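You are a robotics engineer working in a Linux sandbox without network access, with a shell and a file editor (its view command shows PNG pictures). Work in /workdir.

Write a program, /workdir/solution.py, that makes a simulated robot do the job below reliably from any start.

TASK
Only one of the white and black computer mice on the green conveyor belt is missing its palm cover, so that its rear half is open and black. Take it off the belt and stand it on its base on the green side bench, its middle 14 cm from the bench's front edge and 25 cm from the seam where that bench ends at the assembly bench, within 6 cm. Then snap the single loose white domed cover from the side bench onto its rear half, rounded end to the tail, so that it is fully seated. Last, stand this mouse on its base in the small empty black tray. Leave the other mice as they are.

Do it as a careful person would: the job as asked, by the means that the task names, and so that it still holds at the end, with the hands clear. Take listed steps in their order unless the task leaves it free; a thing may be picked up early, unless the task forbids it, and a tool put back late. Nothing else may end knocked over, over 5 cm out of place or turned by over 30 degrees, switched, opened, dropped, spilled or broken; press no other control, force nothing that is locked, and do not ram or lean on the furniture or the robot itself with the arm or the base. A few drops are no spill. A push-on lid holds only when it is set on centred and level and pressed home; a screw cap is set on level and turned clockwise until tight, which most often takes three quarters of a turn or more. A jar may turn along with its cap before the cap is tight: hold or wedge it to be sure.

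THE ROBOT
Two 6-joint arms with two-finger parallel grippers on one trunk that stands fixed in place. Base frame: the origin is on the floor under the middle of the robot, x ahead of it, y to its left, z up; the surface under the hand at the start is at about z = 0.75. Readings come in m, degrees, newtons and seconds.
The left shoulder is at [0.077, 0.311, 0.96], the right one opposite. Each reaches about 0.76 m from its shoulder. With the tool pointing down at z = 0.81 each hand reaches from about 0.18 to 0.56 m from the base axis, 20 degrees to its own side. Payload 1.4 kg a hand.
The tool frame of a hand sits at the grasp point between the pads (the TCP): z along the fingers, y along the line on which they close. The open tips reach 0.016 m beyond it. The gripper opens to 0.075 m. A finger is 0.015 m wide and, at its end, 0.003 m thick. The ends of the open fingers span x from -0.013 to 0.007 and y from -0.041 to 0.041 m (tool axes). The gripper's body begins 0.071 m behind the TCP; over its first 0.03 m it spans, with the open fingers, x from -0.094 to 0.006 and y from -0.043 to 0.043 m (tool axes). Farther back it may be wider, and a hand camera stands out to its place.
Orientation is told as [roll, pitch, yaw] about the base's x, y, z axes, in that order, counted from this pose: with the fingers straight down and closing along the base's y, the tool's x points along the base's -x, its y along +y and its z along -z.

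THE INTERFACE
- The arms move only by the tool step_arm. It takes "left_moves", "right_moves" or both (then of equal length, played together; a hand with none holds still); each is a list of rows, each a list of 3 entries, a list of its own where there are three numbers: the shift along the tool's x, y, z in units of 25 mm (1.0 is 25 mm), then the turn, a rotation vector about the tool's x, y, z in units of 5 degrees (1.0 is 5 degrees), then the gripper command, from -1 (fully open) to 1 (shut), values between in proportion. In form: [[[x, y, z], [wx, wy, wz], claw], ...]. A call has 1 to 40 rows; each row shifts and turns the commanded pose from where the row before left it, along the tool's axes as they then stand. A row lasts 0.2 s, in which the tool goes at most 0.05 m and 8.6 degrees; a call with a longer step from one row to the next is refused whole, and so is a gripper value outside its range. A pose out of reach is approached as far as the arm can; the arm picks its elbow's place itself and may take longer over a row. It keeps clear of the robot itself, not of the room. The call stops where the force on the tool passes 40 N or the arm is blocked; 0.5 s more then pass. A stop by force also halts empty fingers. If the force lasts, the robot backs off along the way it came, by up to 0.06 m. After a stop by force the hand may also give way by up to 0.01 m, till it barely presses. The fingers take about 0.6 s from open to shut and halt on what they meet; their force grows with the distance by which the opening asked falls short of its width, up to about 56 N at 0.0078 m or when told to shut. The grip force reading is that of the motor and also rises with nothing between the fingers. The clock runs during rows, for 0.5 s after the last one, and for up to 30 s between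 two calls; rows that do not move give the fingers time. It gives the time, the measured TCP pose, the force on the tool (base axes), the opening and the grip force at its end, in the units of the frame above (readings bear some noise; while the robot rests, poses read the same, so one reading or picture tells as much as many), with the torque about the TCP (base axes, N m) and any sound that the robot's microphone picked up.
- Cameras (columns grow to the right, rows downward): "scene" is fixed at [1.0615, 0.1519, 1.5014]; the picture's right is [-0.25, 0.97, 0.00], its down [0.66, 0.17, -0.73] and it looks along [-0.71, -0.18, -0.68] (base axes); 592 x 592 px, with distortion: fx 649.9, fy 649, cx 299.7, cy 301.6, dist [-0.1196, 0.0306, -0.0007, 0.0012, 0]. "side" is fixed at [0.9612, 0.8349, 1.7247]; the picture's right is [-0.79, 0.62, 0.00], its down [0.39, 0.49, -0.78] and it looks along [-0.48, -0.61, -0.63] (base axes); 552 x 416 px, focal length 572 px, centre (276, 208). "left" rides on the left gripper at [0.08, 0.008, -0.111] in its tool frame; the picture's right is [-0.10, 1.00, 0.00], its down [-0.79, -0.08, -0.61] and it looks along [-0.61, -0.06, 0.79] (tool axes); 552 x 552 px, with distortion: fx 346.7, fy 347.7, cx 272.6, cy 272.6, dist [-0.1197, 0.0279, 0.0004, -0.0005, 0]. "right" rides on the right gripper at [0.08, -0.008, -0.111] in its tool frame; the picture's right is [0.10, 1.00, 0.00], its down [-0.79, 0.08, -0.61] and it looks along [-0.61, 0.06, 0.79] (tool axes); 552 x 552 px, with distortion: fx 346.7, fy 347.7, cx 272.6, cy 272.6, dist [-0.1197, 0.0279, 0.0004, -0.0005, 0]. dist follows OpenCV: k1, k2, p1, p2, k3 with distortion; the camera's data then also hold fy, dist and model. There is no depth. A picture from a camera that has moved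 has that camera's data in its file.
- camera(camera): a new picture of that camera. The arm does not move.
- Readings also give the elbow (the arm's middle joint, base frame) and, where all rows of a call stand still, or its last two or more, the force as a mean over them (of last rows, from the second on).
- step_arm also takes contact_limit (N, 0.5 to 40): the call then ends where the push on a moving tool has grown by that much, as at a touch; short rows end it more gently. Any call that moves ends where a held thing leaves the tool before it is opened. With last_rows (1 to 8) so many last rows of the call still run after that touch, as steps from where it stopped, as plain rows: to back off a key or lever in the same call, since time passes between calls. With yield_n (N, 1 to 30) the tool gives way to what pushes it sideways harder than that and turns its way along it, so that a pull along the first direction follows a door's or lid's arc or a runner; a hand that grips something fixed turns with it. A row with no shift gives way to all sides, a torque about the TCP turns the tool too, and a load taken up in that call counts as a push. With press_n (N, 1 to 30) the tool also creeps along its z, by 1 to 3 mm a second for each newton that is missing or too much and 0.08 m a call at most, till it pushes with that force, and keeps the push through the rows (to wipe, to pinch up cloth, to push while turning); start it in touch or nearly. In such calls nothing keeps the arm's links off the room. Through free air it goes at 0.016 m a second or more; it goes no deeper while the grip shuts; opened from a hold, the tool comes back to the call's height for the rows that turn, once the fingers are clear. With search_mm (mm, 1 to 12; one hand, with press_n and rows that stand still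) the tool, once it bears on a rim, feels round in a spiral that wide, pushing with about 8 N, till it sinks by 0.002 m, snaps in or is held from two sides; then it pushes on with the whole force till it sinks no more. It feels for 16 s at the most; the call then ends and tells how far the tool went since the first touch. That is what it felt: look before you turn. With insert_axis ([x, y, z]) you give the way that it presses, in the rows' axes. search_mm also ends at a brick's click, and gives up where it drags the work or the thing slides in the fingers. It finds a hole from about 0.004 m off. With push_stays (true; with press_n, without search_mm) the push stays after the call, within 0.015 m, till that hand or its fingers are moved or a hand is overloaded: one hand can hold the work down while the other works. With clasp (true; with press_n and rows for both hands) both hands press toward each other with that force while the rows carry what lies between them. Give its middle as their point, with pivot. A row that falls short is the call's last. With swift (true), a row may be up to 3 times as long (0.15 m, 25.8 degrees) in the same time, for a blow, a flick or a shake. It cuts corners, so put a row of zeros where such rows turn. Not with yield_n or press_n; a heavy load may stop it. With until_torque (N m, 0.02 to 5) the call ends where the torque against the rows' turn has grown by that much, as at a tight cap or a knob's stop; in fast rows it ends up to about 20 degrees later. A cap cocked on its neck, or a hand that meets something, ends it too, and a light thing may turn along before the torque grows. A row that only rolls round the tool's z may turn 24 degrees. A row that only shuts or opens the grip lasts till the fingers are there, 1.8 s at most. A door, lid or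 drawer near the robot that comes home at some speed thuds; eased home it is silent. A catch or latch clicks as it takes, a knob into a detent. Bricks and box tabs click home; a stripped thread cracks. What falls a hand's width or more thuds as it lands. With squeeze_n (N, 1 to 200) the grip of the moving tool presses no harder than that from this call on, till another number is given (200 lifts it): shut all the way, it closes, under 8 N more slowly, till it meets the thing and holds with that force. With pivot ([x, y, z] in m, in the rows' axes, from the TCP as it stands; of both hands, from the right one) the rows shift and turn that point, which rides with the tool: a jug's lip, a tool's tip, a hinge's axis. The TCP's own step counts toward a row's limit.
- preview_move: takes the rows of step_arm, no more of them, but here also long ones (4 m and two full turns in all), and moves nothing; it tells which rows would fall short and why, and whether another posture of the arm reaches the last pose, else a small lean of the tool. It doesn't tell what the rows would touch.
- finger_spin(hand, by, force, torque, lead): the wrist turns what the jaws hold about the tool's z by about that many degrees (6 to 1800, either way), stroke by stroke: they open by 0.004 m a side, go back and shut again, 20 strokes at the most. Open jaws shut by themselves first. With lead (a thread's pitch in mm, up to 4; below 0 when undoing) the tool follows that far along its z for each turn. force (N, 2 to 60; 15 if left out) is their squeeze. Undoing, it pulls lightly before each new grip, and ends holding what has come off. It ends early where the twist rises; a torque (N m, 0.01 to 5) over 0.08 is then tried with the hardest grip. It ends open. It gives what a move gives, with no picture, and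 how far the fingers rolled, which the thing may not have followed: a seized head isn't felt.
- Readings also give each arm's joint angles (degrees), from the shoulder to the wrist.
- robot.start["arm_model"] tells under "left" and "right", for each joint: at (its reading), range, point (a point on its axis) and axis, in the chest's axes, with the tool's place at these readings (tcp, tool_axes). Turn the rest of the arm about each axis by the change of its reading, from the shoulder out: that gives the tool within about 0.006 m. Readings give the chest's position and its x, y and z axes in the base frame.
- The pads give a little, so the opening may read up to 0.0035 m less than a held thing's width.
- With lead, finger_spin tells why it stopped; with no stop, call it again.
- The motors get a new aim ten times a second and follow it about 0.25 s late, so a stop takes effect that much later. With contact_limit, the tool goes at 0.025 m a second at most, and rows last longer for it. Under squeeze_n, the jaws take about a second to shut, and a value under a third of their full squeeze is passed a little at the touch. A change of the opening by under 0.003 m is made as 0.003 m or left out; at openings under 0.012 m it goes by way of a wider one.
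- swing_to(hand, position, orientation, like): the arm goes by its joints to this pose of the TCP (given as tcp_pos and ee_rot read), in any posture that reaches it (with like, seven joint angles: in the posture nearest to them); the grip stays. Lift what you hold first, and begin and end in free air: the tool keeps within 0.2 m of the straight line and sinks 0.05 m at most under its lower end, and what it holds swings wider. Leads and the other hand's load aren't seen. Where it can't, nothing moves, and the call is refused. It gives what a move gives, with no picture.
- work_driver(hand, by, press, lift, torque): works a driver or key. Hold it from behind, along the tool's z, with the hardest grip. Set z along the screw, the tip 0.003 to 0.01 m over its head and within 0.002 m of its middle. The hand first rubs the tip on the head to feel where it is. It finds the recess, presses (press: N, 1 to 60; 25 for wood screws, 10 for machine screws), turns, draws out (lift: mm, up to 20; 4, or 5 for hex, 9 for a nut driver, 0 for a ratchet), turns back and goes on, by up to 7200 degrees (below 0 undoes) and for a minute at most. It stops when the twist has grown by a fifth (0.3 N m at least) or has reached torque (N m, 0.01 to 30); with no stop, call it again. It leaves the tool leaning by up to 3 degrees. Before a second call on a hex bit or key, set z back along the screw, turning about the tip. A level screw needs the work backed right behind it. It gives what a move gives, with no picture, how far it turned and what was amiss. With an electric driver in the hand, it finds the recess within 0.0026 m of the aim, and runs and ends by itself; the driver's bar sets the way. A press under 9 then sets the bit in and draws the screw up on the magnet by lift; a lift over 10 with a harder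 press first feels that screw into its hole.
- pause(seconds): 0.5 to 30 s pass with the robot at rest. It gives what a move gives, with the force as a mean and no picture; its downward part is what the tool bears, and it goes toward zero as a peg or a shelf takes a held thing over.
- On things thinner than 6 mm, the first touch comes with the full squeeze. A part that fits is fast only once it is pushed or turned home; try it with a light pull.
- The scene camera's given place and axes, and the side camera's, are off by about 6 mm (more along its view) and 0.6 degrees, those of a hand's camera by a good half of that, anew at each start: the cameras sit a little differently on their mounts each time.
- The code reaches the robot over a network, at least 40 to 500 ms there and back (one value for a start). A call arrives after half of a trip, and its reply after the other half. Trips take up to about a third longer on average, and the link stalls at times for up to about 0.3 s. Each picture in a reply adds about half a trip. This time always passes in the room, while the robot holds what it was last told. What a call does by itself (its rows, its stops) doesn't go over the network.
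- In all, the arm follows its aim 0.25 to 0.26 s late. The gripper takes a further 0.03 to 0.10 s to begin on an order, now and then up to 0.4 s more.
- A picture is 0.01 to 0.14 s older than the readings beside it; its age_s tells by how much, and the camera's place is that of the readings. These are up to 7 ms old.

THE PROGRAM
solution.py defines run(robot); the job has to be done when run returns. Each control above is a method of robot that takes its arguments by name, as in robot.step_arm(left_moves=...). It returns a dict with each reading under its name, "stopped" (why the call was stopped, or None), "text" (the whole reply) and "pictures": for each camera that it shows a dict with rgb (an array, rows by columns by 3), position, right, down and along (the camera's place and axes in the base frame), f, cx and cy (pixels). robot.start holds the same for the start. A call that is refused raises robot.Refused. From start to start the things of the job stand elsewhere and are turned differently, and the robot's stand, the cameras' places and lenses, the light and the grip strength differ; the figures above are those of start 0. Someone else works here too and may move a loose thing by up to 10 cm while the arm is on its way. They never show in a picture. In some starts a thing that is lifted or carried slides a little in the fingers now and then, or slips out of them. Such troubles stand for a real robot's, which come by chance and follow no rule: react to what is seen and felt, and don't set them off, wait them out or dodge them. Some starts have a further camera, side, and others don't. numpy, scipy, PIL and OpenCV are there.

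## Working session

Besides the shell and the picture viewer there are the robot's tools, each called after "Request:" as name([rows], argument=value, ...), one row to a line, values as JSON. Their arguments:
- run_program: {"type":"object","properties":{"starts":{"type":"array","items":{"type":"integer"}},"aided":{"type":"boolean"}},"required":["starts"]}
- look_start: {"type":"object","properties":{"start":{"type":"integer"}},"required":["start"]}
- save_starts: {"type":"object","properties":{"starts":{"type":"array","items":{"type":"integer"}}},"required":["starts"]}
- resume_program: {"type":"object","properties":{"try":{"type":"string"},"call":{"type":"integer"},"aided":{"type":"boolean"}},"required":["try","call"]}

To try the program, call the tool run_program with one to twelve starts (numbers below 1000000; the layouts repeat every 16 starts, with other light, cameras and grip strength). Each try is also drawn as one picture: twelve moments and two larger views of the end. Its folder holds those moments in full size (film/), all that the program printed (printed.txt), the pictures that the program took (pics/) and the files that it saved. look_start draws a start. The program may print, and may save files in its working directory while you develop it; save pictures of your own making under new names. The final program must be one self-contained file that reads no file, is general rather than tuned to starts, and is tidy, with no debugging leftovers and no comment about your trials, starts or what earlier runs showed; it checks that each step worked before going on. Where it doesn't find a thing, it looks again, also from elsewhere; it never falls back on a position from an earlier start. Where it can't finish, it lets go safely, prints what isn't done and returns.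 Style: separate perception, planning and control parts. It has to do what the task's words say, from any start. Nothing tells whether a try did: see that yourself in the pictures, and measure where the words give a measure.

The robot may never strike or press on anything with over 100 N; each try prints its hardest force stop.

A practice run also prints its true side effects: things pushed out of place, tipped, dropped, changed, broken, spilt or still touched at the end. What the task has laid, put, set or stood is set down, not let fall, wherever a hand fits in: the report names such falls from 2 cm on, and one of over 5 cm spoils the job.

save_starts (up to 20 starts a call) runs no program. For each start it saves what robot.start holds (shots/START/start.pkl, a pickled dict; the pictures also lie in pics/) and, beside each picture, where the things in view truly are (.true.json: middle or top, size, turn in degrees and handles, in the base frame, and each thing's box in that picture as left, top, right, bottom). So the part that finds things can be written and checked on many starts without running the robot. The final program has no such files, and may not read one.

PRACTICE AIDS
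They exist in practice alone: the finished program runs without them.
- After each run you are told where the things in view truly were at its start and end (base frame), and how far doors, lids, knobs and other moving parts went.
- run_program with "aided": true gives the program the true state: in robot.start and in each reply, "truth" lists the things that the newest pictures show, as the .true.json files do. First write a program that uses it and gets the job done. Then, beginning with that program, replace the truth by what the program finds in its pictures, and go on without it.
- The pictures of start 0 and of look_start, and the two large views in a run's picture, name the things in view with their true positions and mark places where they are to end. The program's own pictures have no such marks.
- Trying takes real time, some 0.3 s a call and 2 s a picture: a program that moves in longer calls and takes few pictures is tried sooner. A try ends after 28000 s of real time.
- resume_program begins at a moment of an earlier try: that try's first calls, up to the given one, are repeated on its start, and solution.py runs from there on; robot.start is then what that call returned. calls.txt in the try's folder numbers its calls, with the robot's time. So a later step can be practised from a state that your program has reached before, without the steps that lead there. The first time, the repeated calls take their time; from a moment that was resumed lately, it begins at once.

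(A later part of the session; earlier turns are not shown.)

```bash
cd /workdir/dev; cat src/41_plan*
```

```text
# ======================================================================================
# Planning: where to look from, how to hold a thing, and which way to carry it
# ======================================================================================

HOVER = 50 * MM                                 # from this height the hand goes straight down to a thing
CARRY_HEIGHTS = np.array([22, 36, 44, 50]) * MM
RELAY_COST = 30.0                               # of setting a thing down on the way, to take it anew
THUMB_BUTTONS = [(y, z) for y in range(-26, 5, 3) for z in (19, 23, 27)]


def tool_rotation(heading, tilt):
    """Fingers down, leaning towards the heading; the camera is on the side away from it."""
    return turn("z", heading) @ turn("y", -tilt) @ DOWN


def heading_of(tool):
    return np.degrees(np.arctan2(-tool[0, 1], tool[1, 1]))


def viewpoint(side, mount, place, heading, distance):
    """A tool pose from which the hand's camera sees a place beside the fingers, looking roughly along the heading."""
    options = []
    for by in range(-180, 180, 15):
        for tilt in (0, 10, 20, 30):
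            R = tool_rotation(heading + by, tilt)
            ray = R @ mount[:3, :3] @ unit([0, -0.2, 1])
            T = pose(place - distance * ray - R @ mount[:3, 3], R)
            T[2, 3] = max(T[2, 3], TABLE_HEIGHT + 0.12)
            options.append((abs(by) + 1.5 * tilt + 50 * max(8 - joint_room(side, T), 0), T))
    return min(options, key=lambda option: option[0])[1]


def tips_at(y, z, heading, tilt=0):
    """The tool's pose in the mouse's frame with the fingertips at y and z (mm); heading 90 is towards the tail."""
    return pose((0, y * MM, z * MM), tool_rotation(heading, tilt)) @ pose((0, 0, -16 * MM))


def mouse_grasps(tilts):
    """(cost, tool pose) of the ways to pinch the mouse's flanks without touching its thumb buttons."""
    grasps = []
    for heading in (90, -90):
        for tilt in tilts:
            for places, cost in ((range(20, 37), 0.0), (range(-34, -47, -1), 14.0)):
                for y in places:
                    tool = tips_at(y, 4 + 6 * np.sin(np.radians(tilt)), heading, tilt)
                    finger = apply(tool, np.r_[np.reshape(FINGER_TIP, (-1, 3)), FINGER_ROOT] * MM)[:, 1:] / MM
                    rim = cv2.convexHull(finger.astype(np.float32))
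                    if max(cv2.pointPolygonTest(rim, point, True) for point in THUMB_BUTTONS) < -4:
                        grasps.append((cost + 0.006 * tilt ** 2 + (heading < 0), tool))
                        break
    return grasps


def cover_grasps():
    return [(0.4 * abs(tilt) + 20 * (heading < 0), inv(SEAT) @ tips_at(24, 18, heading, tilt))
            for heading in (90, -90) for tilt in (0, -8, 10, 20, 30)]


def hand_balls():
    """Centres (tool frame) and radii of balls that fill the lower part of the open hand and its camera."""
    edge = [[4, 2, 13, 4], [-3, 2, 13, 4], [3, 3, 0, 4], [-14, 2, 0, 4], [3, 4, -12, 5], [-25, 2, -12, 5],
            [0, 8, -30, 8], [-40, 4, -30, 8], [0, 18, -60, 12], [-75, 12, -68, 14], [-88, -37, -76, 12]]
    one = np.array(edge, float) + [0, 37.5, 0, 0]
    balls = np.r_[one, one * [1, -1, 1, 1], [[80, 0, -111, 26]]] * MM
    return balls[:, :3], balls[:, 3]


GRASPS = {"open mouse": mouse_grasps((0, 8, 16, 24, 30, 36, 42, 47)),
          "mouse": mouse_grasps((0, 8, 16, 24, 30)),
          "cover": cover_grasps()}
HAND_POINTS, HAND_RADII = hand_balls()


def clearance(points, radii, obstacles):
    """The least distance between each set of balls and the obstacles."""
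    least = np.ones(points.shape[:-2])
    for thing in obstacles:
        half_x, half_y, corner, height, wall = np.array(BLOCKS[thing.kind]) * MM
        local = apply(inv(level(thing.T)), points)
        d = abs(local[..., :2]) - [half_x - corner, half_y - corner]
        beside = np.linalg.norm(np.maximum(d, 0), axis=-1) + np.minimum(d.max(-1), 0) - corner
        beside, above = np.maximum(beside, -beside - wall), local[..., 2] - height
        distance = np.where((beside > 0) & (above > 0), np.hypot(beside, above), np.maximum(beside, above))
        least = np.minimum(least, (distance - radii).min(-1))
    return least


def footprint(kind):
    half_x, half_y, corner = BLOCKS[kind][:3]
    flanks = [[x, y, 0] for x in (-half_x, half_x) for y in np.linspace(corner - half_y, half_y - corner, 5)]
    return np.r_[rounded_rectangle(half_x, half_y, corner, 0), flanks] * MM


def hold_costs(side, kind, poses, obstacles):
    """For each pose of a thing and each grasp, what it costs to take it or set it down there; infinite if it can't."""
    costs, grasps = map(np.array, zip(*GRASPS[kind]))
    tools = np.asarray(poses)[:, None] @ grasps
    above = tools.copy()
    above[..., 2, 3] += HOVER
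    room = np.minimum(joint_room(side, tools), joint_room(side, above) + 3)
    free = clearance(placed(tools, HAND_POINTS), HAND_RADII, obstacles) / MM
    total = costs / 2 + 0.03 * np.maximum(25 - room, 0) ** 2 + 0.4 * np.maximum(15 - free, 0)
    return np.where((room > 5) & (free > 1), total, np.inf)


def link_costs(kind, starts, ends, obstacles):
    """The least cost of taking a thing from each start to each end, with either arm."""
    return np.min([(hold_costs(side, kind, starts, obstacles)[:, None] + hold_costs(side, kind, ends, obstacles)).min(2)
                   for side in SIDES], 0)


def free_spots(kind, bench, obstacles):
    """Poses on the side bench at which a thing can be set down."""
    spots = np.array([bench @ flat_pose(x, y, 0, yaw) for x in (0.10, 0.14, 0.18) for y in np.arange(0.06, 0.31, 0.04)
                      for yaw in range(0, 360, 15)])
    return spots[clearance(placed(spots, footprint(kind)), 0, obstacles) > 0.03]


def carried_over(start, end, height):
    """The pose of a thing that rested at the start, turned like the end and held at a height over it."""
    return pose((*end[:2, 3], TABLE_HEIGHT + height), turn("z", yaw_of(end) - yaw_of(start)) @ start[:3, :3])


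def carry_height(side, kind, start, end, grasp, obstacles):
    """The lowest height at which the straight way from start to end is free and within reach, or None."""
    points = np.r_[HAND_POINTS, apply(inv(grasp), footprint(kind))]
    radii = np.r_[HAND_RADII, np.zeros(len(points) - len(HAND_RADII))]
    for height in CARRY_HEIGHTS:
        path = np.array(straight_path(side, carried_over(start, start, height) @ grasp,
                                      carried_over(start, end, height) @ grasp, np.linspace(0, 1, 30)))
        if joint_room(side, path).min() < 1:
            return None
        free = clearance(placed(path, points), radii, obstacles)
        if free.min() > min(13 * MM, free[0] - MM) or (height == CARRY_HEIGHTS[-1] and free.min() > 0):
            return height
    return None


class Carry:
    """One way of moving a thing: arm, tool pose on the thing, where to, how high, and whether that is a relay."""

    def __init__(self, side, grasp, end, height, relay):
        self.side, self.grasp, self.end, self.height, self.relay = side, grasp, end, height, relay


def plan_carry(thing, ends, end_costs, bench, obstacles, sides=SIDES):
    """The best next carry that takes a thing to one of the ends, or to a spot from which it can; None if none."""
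    spots = free_spots(thing.kind, bench, obstacles)
    onward = (link_costs(thing.kind, spots, ends, obstacles) + end_costs).min(1) if len(spots) else np.zeros(0)
    targets, costs = np.r_[ends, spots], np.r_[end_costs, RELAY_COST + onward]
    costs += 0.02 * abs(wrap(np.array([yaw_of(T) for T in targets]) - yaw_of(thing.T)))
    options = []
    for side in sides:
        total = hold_costs(side, thing.kind, [thing.T], obstacles) + hold_costs(side, thing.kind, targets, obstacles)
        total += costs[:, None]
        options += [(total[i, k], side, i, k) for i, k in np.argwhere(np.isfinite(total))]
    best_cost, best = np.inf, None
    for cost, side, i, k in sorted(options)[:150]:
        if cost >= best_cost:
            break
        grasp = GRASPS[thing.kind][k][1]
        height = carry_height(side, thing.kind, thing.T, targets[i], grasp, obstacles)
        if height is not None and cost + 0.15 * (height - CARRY_HEIGHTS[0]) / MM < best_cost:
            best_cost = cost + 0.15 * (height - CARRY_HEIGHTS[0]) / MM
            best = Carry(side, grasp, targets[i], height, i >= len(ends))
    return best


def best_end(side, tool, held, ends, costs):
    """Of the ends for a thing that the tool holds at the pose `held`, the index of the best in reach, or None."""
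    tools = ends @ inv(held)
    room = np.minimum(joint_room(side, tools), joint_room(side, pose(CARRY_HEIGHTS[1] * UP) @ tools))
    turns = abs(joints_for(side, tools) - joints_for(side, tool))[:, [0, 5]].sum(1)
    total = np.where(room > 1, costs + 0.03 * np.maximum(20 - room, 0) ** 2 + 0.1 * turns, np.inf)
    return int(total.argmin()) if np.isfinite(total.min()) else None


def hand_for_seat(mouse, preferred):
    """The arm and the grasp with which to reach a cover that lies on the mouse, or None."""
    costs = {side: hold_costs(side, "cover", [mouse @ SEAT], [])[0] + 10 * (side != preferred) for side in SIDES}
    side = min(SIDES, key=lambda side: costs[side].min())
    return (side, GRASPS["cover"][costs[side].argmin()][1]) if np.isfinite(costs[side].min()) else None


def tray_ends(tray):
    """The mouse's possible poses in the tray, and their costs."""
    turns = np.arange(-45, 46, 7.5)
    ends = [tray @ flat_pose(0, 0, TRAY_FLOOR, yaw + half) for half in (0, 180) for yaw in turns]
    return np.array(ends), np.tile(0.002 * turns ** 2, 2)


def bench_ends(goal, cover, tray):
    """The mouse's possible poses at the goal; their costs tell how hard the later steps are from there."""
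    ends = np.array([goal @ flat_pose(0, 0, 0, yaw) for yaw in np.arange(0, 360, 7.5)])
    seating = np.min([hold_costs(side, "cover", ends @ SEAT, []).min(1) for side in SIDES], 0)
    covering = np.minimum(link_costs("cover", [cover], ends @ SEAT, [])[0], RELAY_COST + seating)
    in_tray, tray_costs = tray_ends(tray)
    traying = np.minimum((link_costs("mouse", ends, in_tray, []) + tray_costs).min(1), RELAY_COST)
    return ends, 2 * covering + 0.5 * traying
```

```bash
cd /workdir/dev; cat src/10_geom* src/20_shapes* src/30_view*
```

```text
from contextlib import suppress

import cv2
import numpy as np
from scipy import fft
from scipy.interpolate import PchipInterpolator
from scipy.spatial import ConvexHull
from scipy.spatial.transform import Rotation

MM = 0.001
UP = np.array([0.0, 0.0, 1.0])
TABLE_HEIGHT = 0.75


# ======================================================================================
# Geometry: poses are 4 x 4 matrices, lengths are metres, angles are degrees
# ======================================================================================

def pose(position=(0, 0, 0), rotation=None):
    T = np.eye(4)
    T[:3, 3] = position
    if rotation is not None:
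        T[:3, :3] = rotation
    return T


def turn(axes, angles):
    return Rotation.from_euler(axes, angles, degrees=True).as_matrix()


def rotvec(R):
    return Rotation.from_matrix(R[:3, :3]).as_rotvec(degrees=True)


def from_rotvec(v):
    return Rotation.from_rotvec(v, degrees=True).as_matrix()


def inv(T):
    return pose(-T[:3, :3].T @ T[:3, 3], T[:3, :3].T)


def apply(T, points):
    return np.asarray(points) @ T[:3, :3].T + T[:3, 3]


def placed(poses, points):
    """The points, as carried along by each of a stack of poses."""
    return points @ np.swapaxes(poses[..., :3, :3], -1, -2) + poses[..., None, :3, 3]


def shifted(T, by):
    return pose(T[:3, 3] + by, T[:3, :3])


def unit(v):
    v = np.asarray(v, float)
    return v / np.maximum(np.linalg.norm(v, axis=-1, keepdims=True), 1e-12)


def wrap(angle):
    return (angle + 180.0) % 360.0 - 180.0


def yaw_of(T):
    return np.degrees(np.arctan2(T[1, 0], T[0, 0]))


def lean_of(T):
    return np.degrees(np.arccos(np.clip(T[2, 2], -1, 1)))


def flat_pose(x, y, z, yaw):
    return pose((x, y, z), turn("z", yaw))


def level(T):
    """The pose of a thing that stands on the table at the place and with the turn of T."""
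    return flat_pose(T[0, 3], T[1, 3], TABLE_HEIGHT, yaw_of(T))


def gap_between(A, B):
    """Distance and angle between two poses."""
    return np.linalg.norm(A[:3, 3] - B[:3, 3]), np.linalg.norm(rotvec(inv(A) @ B))


# ======================================================================================
# Shapes: each thing is a few convex parts. Tables are in millimetres. A thing's frame
# lies on the ground under its middle, with z up and y towards the mouse's tail.
# ======================================================================================

class Part:
    """A convex body.

    colour: the picture channel in which it stands out, or None if it only hides other parts;
    tone: how it looks from afar; behind: the parts that can hide its outline;
    open_end: the slice of its points that is a cut, not a face; rimmed: that cut is a visible edge.
    """

    def __init__(self, points, colour=None, tone=None, behind=(), open_end=None, rimmed=False):
        grid = np.asarray(points, float) * MM
        self.points = grid.reshape(-1, 3)
        self.coarse = self.points[::5] if len(self.points) > 200 else self.points
        self.colour, self.tone, self.behind = colour, tone, behind
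        self.faces = ConvexHull(self.coarse).equations if tone else None
        self.open = np.zeros(len(self.points), bool)
        self.ring = self.inner = None
        if open_end is not None:
            index = np.arange(len(self.points)).reshape(grid.shape[:2])
            self.open[index[open_end]] = True
            if rimmed:
                self.ring, self.inner = index[open_end], index[1 if open_end == 0 else -2]

    def hides(self, points, eye):
        """Which points this body hides from the eye."""
        depth = points @ self.faces[:, :3].T + self.faces[:, 3]
        slope = (eye - points) @ self.faces[:, :3].T
        crossing = -depth / np.where(slope == 0, 1e-12, slope)
        return np.where(slope < 0, crossing, 0.02).max(1) < np.where(slope > 0, crossing, 1).min(1)


def loft(sections, rings=24, around=33):
    """A dome through sections of: y, half width, lower edge, top, squareness."""
    table = np.array(sections, float)
    k = np.arange(len(table))
    y, w, low, top, n = PchipInterpolator(k, table)(np.linspace(0, k[-1], rings)).T[:, :, None]
    angle = np.linspace(0, np.pi, around)
    c, s = np.cos(angle), np.sin(angle)
    r = (abs(c) ** n + abs(s) ** n) ** (-1 / n)
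    return np.stack([w * r * c, y + 0 * c, low + (top - low) * r * s], -1)


def mirrored(points):
    points = np.array(points, float)
    return np.stack([points, points * [-1, 1, 1]], 1)


def rounded_rectangle(half_x, half_y, radius, z):
    angle = np.radians(np.arange(0, 91, 30))
    corner = np.c_[half_x - radius + radius * np.cos(angle), half_y - radius + radius * np.sin(angle), z + 0 * angle]
    return np.concatenate([corner * [sx, sy, 1] for sx in (1, -1) for sy in (1, -1)])


MOUSE_FRONT = {
    "base": Part(mirrored([
        [12.1, -61.3, 13.6], [20.1, -59.8, 13.6], [26.4, -54.6, 12.4], [30.6, -30.0, 15.4], [32.6, -10.2, 16.0],
        [32.6, 21.8, 14.2], [32.2, 34.2, 11.7], [28.0, 46.2, 10.5], [20.9, 55.2, 9.3], [13.2, 60.9, 8.6],
        [5.0, 63.5, 8.2], [14.0, -60.7, 0.1], [19.4, -58.2, 0.8], [25.5, -52.5, 1.4], [27.5, -37.1, 1.7],
        [30.3, 11.2, 2.0], [32.6, 20.5, 4.0], [32.0, 32.9, 2.9], [26.9, 44.5, 2.6], [20.5, 54.3, 2.3],
        [12.2, 61.3, 1.9], [3.5, 64.5, 2.0]]), "dark", "dark", ("shell", "strip", "arch", "hump", "cover")),
    "shell": Part(loft([
        [-62.2, 10.6, 18.1, 19.1, 2.3], [-58.7, 20.5, 15.5, 20.2, 3.2], [-56.2, 23.5, 15.6, 21.2, 3.6],
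        [-50.3, 28.2, 17.3, 23.1, 3.2], [-24.5, 30.7, 22.4, 31.0, 3.0], [4.0, 31.0, 25.8, 37.4, 3.4]]),
        "white", "white", ("strip", "wheel"), -1, True),
    "slot": Part(mirrored([[4.6, -52.5, 22.2], [4.9, -42.0, 24.8]]), "slot", None, ("wheel",), -1),
    "speed": Part(mirrored([[0.6, -18.3, 33.3], [4.2, -14.3, 34.0], [4.1, -1.9, 36.9], [0.6, 1.3, 37.9]]),
                  "yellow", None, ("wheel",)),
    "strip": Part([[28, -56, 16], [26.4, -50, 22], [31, -47, 13], [32.5, -45, 21.5], [33.4, -19, 18.6],
                   [30, -33.5, 26], [33.5, 3.6, 22], [31, 4, 28]]),
    "wheel": Part(mirrored([[3, -46.5, 25], [3, -41.6, 31.7], [3, -34.7, 34.3], [3, -28.6, 33.4], [3, -24.6, 30.5]])),
    "arch": Part(loft([[4.2, 32.3, 16.2, 38.3, 3.2], [11.3, 32.3, 16.5, 38.4, 3.0]], 2, 21), "dark", "dark",
                 ("base", "shell", "strip", "wheel", "hump", "cover")),
}
HUMP = Part(mirrored([[24, 14, 16], [12, 13, 33], [12, 30, 30], [12, 44, 23], [22, 40, 13], [13, 50, 12], [9, 55, 15]]),
            None, "dark")
DOME = loft([[15.0, 32.8, 15.6, 39.9, 2.5], [21.9, 32.6, 14.6, 39.8, 2.5], [32.5, 32.2, 13.1, 38.2, 2.6],
             [47.0, 27.5, 11.3, 31.9, 2.6], [56.7, 19.6, 9.8, 24.3, 2.5], [61.5, 12.6, 9.0, 18.2, 2.7],
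             [64.0, 5.3, 8.6, 13.2, 2.6]])
SEAT = pose(np.array([0, 38.0, 12.3]) * MM, turn("x", -8.4))    # the seated cover in the mouse's frame

OPEN_MOUSE = dict(MOUSE_FRONT, hump=HUMP)
WHOLE_MOUSE = dict(MOUSE_FRONT, cover=Part(DOME, "white", "white", ("shell", "arch"), 0, True))
COVER = {"cover": Part(apply(inv(SEAT), DOME * MM) / MM, "white", "white", (), 0, True)}
TRAY = {"tray": Part(np.r_[rounded_rectangle(70, 80, 7, 20), rounded_rectangle(65, 75, 5, 0)], "dark", "plain")}
TRAY_FLOOR = 4 * MM

SHAPES = {"open mouse": OPEN_MOUSE, "mouse": WHOLE_MOUSE, "cover": COVER, "tray": TRAY}
LOOKALIKE = {"open mouse": WHOLE_MOUSE, "mouse": OPEN_MOUSE}
# The room that a thing takes: half width, half length, corner radius, height, wall thickness
BLOCKS = {"open mouse": (33, 63, 24, 40, 99), "mouse": (33, 63, 24, 40, 99),
          "cover": (33, 26, 12, 31, 99), "tray": (70, 80, 7, 20, 7)}

FINGER_TIP = [[[6, 0, 16], [6, 2.7, 16], [-4.8, 0, 16], [-4.8, 2.7, 16]],
              [[6.4, 0, -12], [6.4, 7.4, -12], [-28, 0, -12], [-28, 3, -12]]]
FINGER_ROOT = [[6.5, 0, -20], [6.5, 11, -20], [-35, 0, -20], [7, 0, -68], [7, 30, -68], [7, 21, -42],
               [-80, 0, -68], [-80, 20, -68]]
PALM = [[x, y, z] for x in (-94, 7) for y in (-60, 60) for z in (-66, -80)]


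class Thing:
    """A loose thing of some kind, and its pose T as last seen."""

    def __init__(self, kind, T=None):
        self.kind, self.T = kind, T


def fingers(points, gap):
    """Both fingers' points in the tool frame (mm) at this opening."""
    one = np.array(points, float) + [0, gap / MM / 2, 0]
    return one, one * [1, -1, 1]


# ======================================================================================
# Perception: pictures, and the fit of a shape's edges to them
# ======================================================================================

BLOOM = {"white": 0.34, "yellow": 0.43, "dark": 0.14, "slot": -0.19}     # pixels by which a part looks too large


class View:
    """One picture with its lens; `T` is the camera's pose as reported."""

    def __init__(self, picture):
        self.rgb = np.asarray(picture["rgb"], np.float32)
        axes = np.array([picture["right"], picture["down"], picture["along"]], float).T
        self.T = pose(picture["position"], Rotation.from_matrix(axes).as_matrix())
        self.focal = np.array([picture["f"], picture.get("fy") or picture["f"]], float)
        self.centre = np.array([picture["cx"], picture["cy"]], float)
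        dist = picture.get("dist")
        self.dist = np.zeros(5) if dist is None else np.array(dist, float)
        self.size = np.array(self.rgb.shape[1::-1])
        self.hidden = np.zeros(self.rgb.shape[:2], np.uint8)
        r, g, b = cv2.split(cv2.GaussianBlur(self.rgb, (0, 0), 0.6))
        self.channels = {
            "white": np.minimum(r, b),
            "yellow": np.minimum(r, g) - b,
            "dark": -20 * np.sqrt(np.maximum(g - 0.8 * r, 0) + 4),
            "slot": -np.minimum(r, b),
        }

    def pixels(self, Q):
        """Pixels of points given in the camera's frame."""
        n = Q[..., :2] / np.maximum(Q[..., 2:], 0.01)
        x, y = n[..., 0], n[..., 1]
        r2 = np.minimum(x * x + y * y, 2.0)
        k1, k2, p1, p2, k3 = self.dist
        s = 1 + r2 * (k1 + r2 * (k2 + r2 * k3))
        d = np.stack([x * s + 2 * p1 * x * y + p2 * (r2 + 2 * x * x),
                      y * s + p1 * (r2 + 2 * y * y) + 2 * p2 * x * y], -1)
        return d * self.focal + self.centre

    def rays(self, uv):
        """Directions, in the camera's frame, of the given pixels."""
        K = np.array([[self.focal[0], 0, self.centre[0]], [0, self.focal[1], self.centre[1]], [0, 0, 1]])
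        n = cv2.undistortPoints(np.asarray(uv, float).reshape(-1, 1, 2), K, self.dist)[:, 0]
        return np.c_[n, np.ones(len(n))]

    def shows(self, uv, hidden=None):
        """Which pixels lie in the picture and are not hidden."""
        hidden = self.hidden if hidden is None else hidden
        ij = np.clip(np.round(uv), 0, self.size - 1).astype(int)
        return ((uv > 2) & (uv < self.size - 3)).all(-1) & (hidden[ij[..., 1], ij[..., 0]] == 0)

    def silhouette(self, Q, margin, mask=None):
        """Mask of the convex body with the points Q (camera's frame), grown by a margin in pixels."""
        mask = np.zeros_like(self.hidden) if mask is None else mask
        hull = cv2.convexHull(np.round(np.clip(self.pixels(Q), -3000, 3000)).astype(np.int32))
        cv2.fillConvexPoly(mask, hull, 1)
        if margin:
            cv2.polylines(mask, [hull], True, 1, 2 * int(margin))
        return mask


def sample(image, uv):
    uv = np.asarray(uv, np.float32)
    return cv2.remap(image, uv[..., 0], uv[..., 1], cv2.INTER_LINEAR, borderMode=cv2.BORDER_REPLICATE)


def outline(view, part, T, spacing):
    """Points on a part's visible edges, each as two indices and a blend, with outward normals."""
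    Q = apply(T, part.points)
    uv = view.pixels(Q)
    a = cv2.convexHull(uv.astype(np.float32), returnPoints=False)[:, 0]
    b = np.roll(a, -1)
    normal = unit((uv[b] - uv[a]) @ [[0, -1], [1, 0]])
    normal *= np.sign(np.sum(normal * (uv[a] - uv.mean(0)), 1))[:, None]
    keep = ~(part.open[a] & part.open[b])
    a, b, normal = a[keep], b[keep], normal[keep]
    if part.ring is not None:
        i, j, inner = part.ring[:-1], part.ring[1:], part.inner[:-1]
        surface = unit(np.cross(Q[j] - Q[i], Q[inner] - Q[i]))
        surface *= np.sign(np.sum(surface * (Q[i] - Q.mean(0)), 1))[:, None]
        facing = np.sum(surface * unit(Q[i]), 1) < -0.12
        across = unit((uv[j] - uv[i]) @ [[0, -1], [1, 0]])
        across *= np.sign(np.sum(across * (uv[i] - uv[inner]), 1))[:, None]
        a, b, normal = np.r_[a, i[facing]], np.r_[b, j[facing]], np.r_[normal, across[facing]]
    length = np.minimum(np.linalg.norm(uv[b] - uv[a], axis=1), 600)
    ends = np.cumsum(length)
    along = np.arange(spacing / 2, ends[-1] if len(ends) else 0, spacing)
    k = np.searchsorted(ends, along)
    return a[k], b[k], 1 - (ends[k] - along) / length[k], normal[k]


def find_edges(view, shape, T, reach, spacing=3.0):
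    """Searches the picture across each edge of a shape whose pose in the camera's frame is T.

    Returns one record for each part: where its edge points are, and where they were found.
    The reach counts in grains: a grain is a pixel, or half a millimetre where that is more.
    """
    steps = np.arange(-reach - 1.5, reach + 1.51, 0.5)
    records = []
    for name, part in shape.items():
        if part.colour is None:
            continue
        a, b, t, normal = outline(view, part, T, spacing)
        points = part.points[a] + t[:, None] * (part.points[b] - part.points[a])
        uv = view.pixels(apply(T, points))
        hidden = view.hidden.copy()
        for other in part.behind:
            if other in shape:
                view.silhouette(apply(T, shape[other].points), 2, hidden)
        keep = view.shows(uv, hidden)
        for other in ("shell", "arch", "hump", "cover"):
            if other in shape and other != name and not (other == "shell" and name in ("slot", "speed")):
                keep &= ~shape[other].hides(points, inv(T)[:3, 3])
        if not keep.any():
            continue
        a, b, t, normal, points, uv = (v[keep] for v in (a, b, t, normal, points, uv))
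        grain = np.clip(0.5 * MM * view.focal[0] / apply(T, points)[:, 2], 1, 3)
        across = normal * grain[:, None]
        line = uv[:, None] + steps[None, :, None] * across[:, None]
        side = normal[:, None, ::-1] * [1.0, -1.0]
        profile = sum(sample(view.channels[part.colour], line + s * side) for s in (-1, 0, 1)) / 3
        fall = profile[:, :-4] - profile[:, 4:]
        offsets = steps[2:-2]
        peak = (fall[:, 1:-1] >= fall[:, :-2]) & (fall[:, 1:-1] > fall[:, 2:])
        merit = np.sqrt(np.maximum(fall[:, 1:-1], 0)) * peak * np.exp(-0.5 * (offsets[1:-1] / reach) ** 2)
        k = merit.argmax(1) + 1
        rows = np.arange(len(k))
        before, top, after = fall[rows, k - 1], fall[rows, k], fall[rows, k + 1]
        offset = offsets[k] + 0.25 * (before - after) / np.minimum(before - 2 * top + after, -1e-6)
        strength = np.clip((top - 6) / 24, 0, 1) * (merit.max(1) > 0)
        offset = np.where(strength > 0, offset, 0)
        records.append(dict(name=name, a=a, b=b, t=t, points=points, normal=normal / grain[:, None],
                            found=uv + offset[:, None] * across - BLOOM[part.colour] * normal, strength=strength))
    return records
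```

```bash
cd /workdir/dev; cat src/31_fit* src/32_locate* src/33_bench*
```

```text
class Fit:
    """A thing's pose T in the camera's frame, and how well the picture bears it out."""

    def __init__(self, T, support, count):
        self.T, self.support, self.count = T, support, count

    def good(self, support=0.7):
        return self.count >= 25 and self.support >= support


def nudge(d):
    return pose(d[3:] * MM, from_rotvec(d[:3]))


def fit_shape(view, shape, T0, doubt, reaches=(9, 7, 5, 4, 3, 2, 2), spacing=3.0):
    """Moves a shape from T0 until its edges lie on the picture's.

    doubt: how far T0 may be off, about (degrees) and along (mm) the thing's axes.
    """
    d, prior = np.zeros(6), 1 / np.array(doubt, float) ** 2
    miss = strength = np.zeros(0)
    for reach in reaches:
        records = find_edges(view, shape, T0 @ nudge(d), reach, spacing)
        if not records:
            return Fit(T0, 0.0, 0)
        points, normal, found, strength = (np.concatenate([r[key] for r in records])
                                           for key in ("points", "normal", "found", "strength"))

        def misses(step):
            return np.sum((view.pixels(apply(T0 @ nudge(step), points)) - found) * normal, 1)

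        miss = misses(d)
        J = np.stack([(misses(d + 0.01 * e) - miss) / 0.01 for e in np.eye(6)], 1)
        for width in (reach / 2, reach / 3, reach / 4):
            w = strength / (1 + (miss / max(width, 0.5)) ** 2)
            step = -np.linalg.solve(J.T @ (J * w[:, None]) + np.diag(prior), J.T @ (w * miss) + prior * d)
            d, miss = d + step, miss + J @ step
    return Fit(T0 @ nudge(d), float(np.mean((strength > 0.1) & (abs(miss) < 1.0))), len(miss))


# ======================================================================================
# Perception: searching a picture for a thing that rests on the table
# ======================================================================================

def ramp(value, low, high):
    return np.clip((value - low) / (high - low), 0, 1)


def greenness(r, g):
    return ramp((g - r) / (g + r + 15), 0.08, 0.19)


TONES = {"white": 0, "dark": 1, "green": 2, "plain": 3}


def tone_map(view, scale):
    """How far each pixel of the shrunk picture is of each tone; 0.4 where it is hidden."""
    size = tuple(np.round(view.size * scale).astype(int))
    r, g, b = cv2.split(cv2.GaussianBlur(view.rgb, (0, 0), 0.8))
    green = greenness(r, g)
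    bright = ramp(r, 85, 135)
    tones = np.dstack([(1 - green) * bright, (1 - green) * (1 - bright), green, 1 - green])
    tones[view.hidden > 0] = 0.4
    return cv2.resize(tones, size, interpolation=cv2.INTER_AREA)


def scale_for(view, distance):
    """How much to shrink the picture, so that a pixel covers 2.6 mm at this distance."""
    return min(1.0, distance / view.focal[0] / (2.6 * MM))


def regions_of(view, shape, T, scale):
    """The (tone, mask) regions that a shape at T and the green around it fill, and the pixel of their corner."""
    parts = [(name, apply(T, p.coarse), p.tone) for name, p in shape.items() if p.tone]
    parts.sort(key=lambda part: (part[0] != "base", -np.linalg.norm(part[1].mean(0))))
    hulls = [(view.pixels(Q) + 0.5) * scale - 0.5 for _, Q, _ in parts]
    every = np.concatenate(hulls)
    corner = np.floor(every.min(0)).astype(int) - 5
    width, height = np.ceil(every.max(0)).astype(int) + 6 - corner
    if max(width, height) > 250:
        return [], corner
    label = np.zeros((height, width), np.uint8)
    for k, hull in enumerate(hulls):
        cv2.fillConvexPoly(label, cv2.convexHull(np.round((hull - corner) * 8).astype(np.int32)), k + 1, 8, 3)
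    regions = [("green", (cv2.dilate(label, np.ones((7, 7))) > 0) & (label == 0)),
               ("dark", np.isin(label, [k + 1 for k, part in enumerate(parts) if part[2] == "dark"]))]
    regions += [(part[2], label == k + 1) for k, part in enumerate(parts) if part[2] != "dark"]
    return [(TONES[tone], mask) for tone, mask in regions if mask.any()], corner


def resemblance(view, shape, T):
    """From 0 to 1, how well the tones in sight match a shape whose pose in the camera's frame is T."""
    scale = scale_for(view, np.linalg.norm(T[:3, 3]))
    tones = tone_map(view, scale)
    regions, corner = regions_of(view, shape, T, scale)
    scores = []
    for tone, mask in regions:
        uv = np.argwhere(mask)[:, ::-1] + corner
        uv = uv[view.shows((uv + 0.5) / scale - 0.5)]
        if len(uv) > 5:
            scores.append(tones[uv[:, 1], uv[:, 0], tone].mean())
    return float(np.mean(scores)) if len(scores) > 1 else 0.0


def correlate(window, regions):
    """The mean match of the regions at each shift within a window of the tone map."""
    weights = np.zeros((*regions[0][1].shape, len(TONES)), np.float32)
    for tone, mask in regions:
        weights[mask, tone] = 1 / (mask.sum() * len(regions))
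    used = sorted({tone for tone, _ in regions})
    size = [fft.next_fast_len(n, True) for n in window.shape[:2]]
    spectrum = fft.rfft2(window[..., used], size, (0, 1)) * fft.rfft2(weights[..., used], size, (0, 1)).conj()
    rows, columns, _ = np.subtract(window.shape, weights.shape) + 1
    return fft.irfft2(spectrum.sum(2), size)[:rows, :columns]


def search(view, shape, guess, radius, yaws):
    """Rough poses, on the plane of the guess and within a radius of it, that resemble the shape; best first."""
    to_camera = inv(view.T) @ guess
    camera = inv(to_camera)
    distance = np.linalg.norm(camera[:3, 3])
    scale, pad = scale_for(view, distance), 260
    tones = cv2.copyMakeBorder(tone_map(view, scale), pad, pad, pad, pad, cv2.BORDER_CONSTANT, value=(0.4,) * 4)
    needed = TONES["white" if any(p.tone == "white" for p in shape.values()) else "plain"]
    cell = float(np.clip(0.15 * distance, 0.05, 0.12))
    steps = cell * np.arange(-np.round(radius / cell), np.round(radius / cell) + 1)
    hits = []
    for spot in ((x, y, 0) for x in steps for y in steps if np.hypot(x, y) < radius + cell):
        Q = apply(to_camera, spot)
        uv = view.pixels(Q)
        if Q[2] < 0.06 or (uv < -20).any() or (uv > view.size + 20).any():
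            continue
        per_metre = view.focal[0] * scale / Q[2]
        slide, near = min(int(0.7 * cell * per_metre) + 1, 60), min(int((0.7 * cell + 0.04) * per_metre), 200)
        u, v = np.round(uv * scale).astype(int) + pad
        if (tones[v - near:v + near, u - near:u + near, needed] > 0.6).sum() < 15:
            continue
        for yaw in yaws:
            regions, corner = regions_of(view, shape, to_camera @ flat_pose(*spot, yaw), scale)
            if not regions:
                continue
            (u, v), (rows, columns) = corner + pad - slide, np.add(regions[0][1].shape, 2 * slide)
            window = tones[max(v, 0):v + rows, max(u, 0):u + columns]
            if window.shape[:2] != (rows, columns):
                continue
            _, score, _, at = cv2.minMaxLoc(correlate(window, regions))
            ray = camera[:3, :3] @ view.rays(uv + (np.array(at) - slide) / scale)[0]
            if score > 0.52 and ray[2] < -0.05:
                place = camera[:3, 3] - ray * camera[2, 3] / ray[2]
                if np.linalg.norm(place) < radius:
                    hits.append((score, guess @ flat_pose(*place, yaw)))
    best = []
    for _, T in sorted(hits, key=lambda hit: -hit[0]):
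        if all(np.linalg.norm(T[:3, 3] - other[:3, 3]) > 0.035 for other in best):
            best.append(T)
    return best


def find_all(view, kind, guess, radius, spread=180):
    """The poses (base frame) of the things of a kind within a radius and a turn of the guess; clearest first.

    In a wide search a mouse must clearly be of this kind; at its known place it must not clearly be of the other.
    """
    shape, to_camera = SHAPES[kind], inv(view.T)
    spread = min(spread, 90) if kind == "tray" else spread
    far = np.linalg.norm((to_camera @ guess)[:3, 3]) > 0.55
    settings = ((0.1, 0.1, 15, 10, 10, 0.1), (4, 3, 2, 2), 1.5) if far else ((4, 4, 8, 10, 10, 8),)
    margin, found = 0.06 if radius > 0.05 else -0.06, []
    for T in search(view, shape, guess, radius, np.arange(-spread, spread + 1, 15))[:8]:
        fit = fit_shape(view, shape, to_camera @ T, *settings)
        own = resemblance(view, shape, fit.T) if fit.good(0.62) else 0.0
        if own > 0.7 and (kind not in LOOKALIKE or resemblance(view, LOOKALIKE[kind], fit.T) < own - margin):
            found.append((own + fit.support, view.T @ fit.T))
    best = []
    for _, T in sorted(found, key=lambda entry: -entry[0]):
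        if all(gap_between(T, other)[0] > 0.04 for other in best):
            best.append(T)
    return best


def track(view, kind, guess, held=False):
    """The pose (base frame) of a thing that is within some millimetres of the guess, or None.

    A held thing is taken to lie in the fingers as before, unless the picture clearly says otherwise.
    """
    shape, T = SHAPES[kind], inv(view.T) @ guess
    near = fit_shape(view, shape, T, (2, 2, 3, 4, 4, 4), (6, 4, 3, 2, 2))
    wide = fit_shape(view, shape, T, (3, 3, 6, 8, 8, 8), (20, 15, 11, 8, 6, 4, 3, 2, 2))
    fit = wide if wide.support > near.support + 0.03 else near
    if held:
        still = fit_shape(view, shape, T, (0.15, 0.15, 0.5, 0.2, 0.2, 0.2), (3, 2, 2))
        if still.good(max(0.35, fit.support - 0.15)):
            return view.T @ still.T
    return view.T @ fit.T if fit.good(0.55) else None


def mask_out(view, kind, T):
    """Marks what a thing at T (base frame) covers in the picture as hidden."""
    for part in SHAPES[kind].values():
        view.silhouette(apply(inv(view.T) @ T, part.points), 3, view.hidden)


# ======================================================================================
# Perception: the side bench's front edge and its seam
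# ======================================================================================

def plan_view(view, frame, xs, ys):
    """Brightness and greenness of the table on a grid in a frame that lies on it, and where that is in sight."""
    Q = apply(inv(view.T) @ frame, np.stack(np.broadcast_arrays(xs[:, None], ys[None, :], 0.0), -1))
    uv = view.pixels(Q)
    r, g, b = cv2.split(sample(view.rgb, uv))
    return g, greenness(r, g), view.shows(uv) & (Q[..., 2] > 0.05)


def find_front_edge(view):
    """A frame on the edge where the green top begins, x pointing across the bench; None if it is not in sight."""
    xs, ys = np.arange(0.05, 0.45, 2 * MM), np.arange(-0.35, 0.35, 5 * MM)
    best = (0.2 / (5 * MM), None)
    for yaw in np.arange(-15, 15.1, 0.5):
        frame = flat_pose(0, 0, TABLE_HEIGHT, yaw)
        _, green, seen = plan_view(view, frame, xs, ys)
        rise = ((green[6:] - green[:-6]) * (seen[6:] & seen[:-6])).sum(1)
        rise = np.convolve(rise, [0.2] * 5, "same")
        if rise.max() > best[0]:
            best = (rise.max(), frame @ pose((xs[3 + rise.argmax()], 0, 0)))
    return best[1]


def find_seam(view, edge):
    """A point of the thin dark line that crosses the green top from its front edge, or None."""
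    xs, ys = np.arange(-0.11, 0.11, 2 * MM), np.arange(-0.4, 0.2, 0.5 * MM)
    lines = []
    for yaw in np.arange(-7, 7.1, 0.35):
        frame = edge @ flat_pose(0.14, 0, 0, yaw)
        bright, green, seen = plan_view(view, frame, xs, ys)
        bright = np.log(cv2.blur(bright, (3, 5)) + 5)
        plain = cv2.erode((seen & (cv2.blur(green, (11, 3)) > 0.6)).astype(np.uint8), np.ones((1, 25)))[:, 8:-8]
        dip = np.minimum(bright[:, :-16], bright[:, 16:]) - bright[:, 8:-8]
        depth = (np.clip(dip, -0.1, 0.1) * plain).sum(0) / np.maximum(plain.sum(0), 0.6 * len(xs))
        lines += [(depth[k], apply(frame, (0, ys[8 + k], 0))) for k in np.argsort(depth)[-30:]]
    depth, point = max(lines, key=lambda line: line[0])
    rival = max([d for d, p in lines if np.linalg.norm(p - point) > 0.02], default=0.0)
    return point if depth > max(0.03, 3 * rival) else None


def find_bench(views):
    """The side bench's frame: at the corner of its front edge and its seam, x across it and y along it; or None."""
    edges = [edge for edge in map(find_front_edge, views) if edge is not None]
    if not edges:
        return None
    edge = flat_pose(*np.median([e[:3, 3] for e in edges], 0), np.median([yaw_of(e) for e in edges]))
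    seams = [apply(inv(edge), point)[1] for point in (find_seam(view, edge) for view in views) if point is not None]
    return edge @ pose((0, np.median(seams), 0)) if seams else None
```

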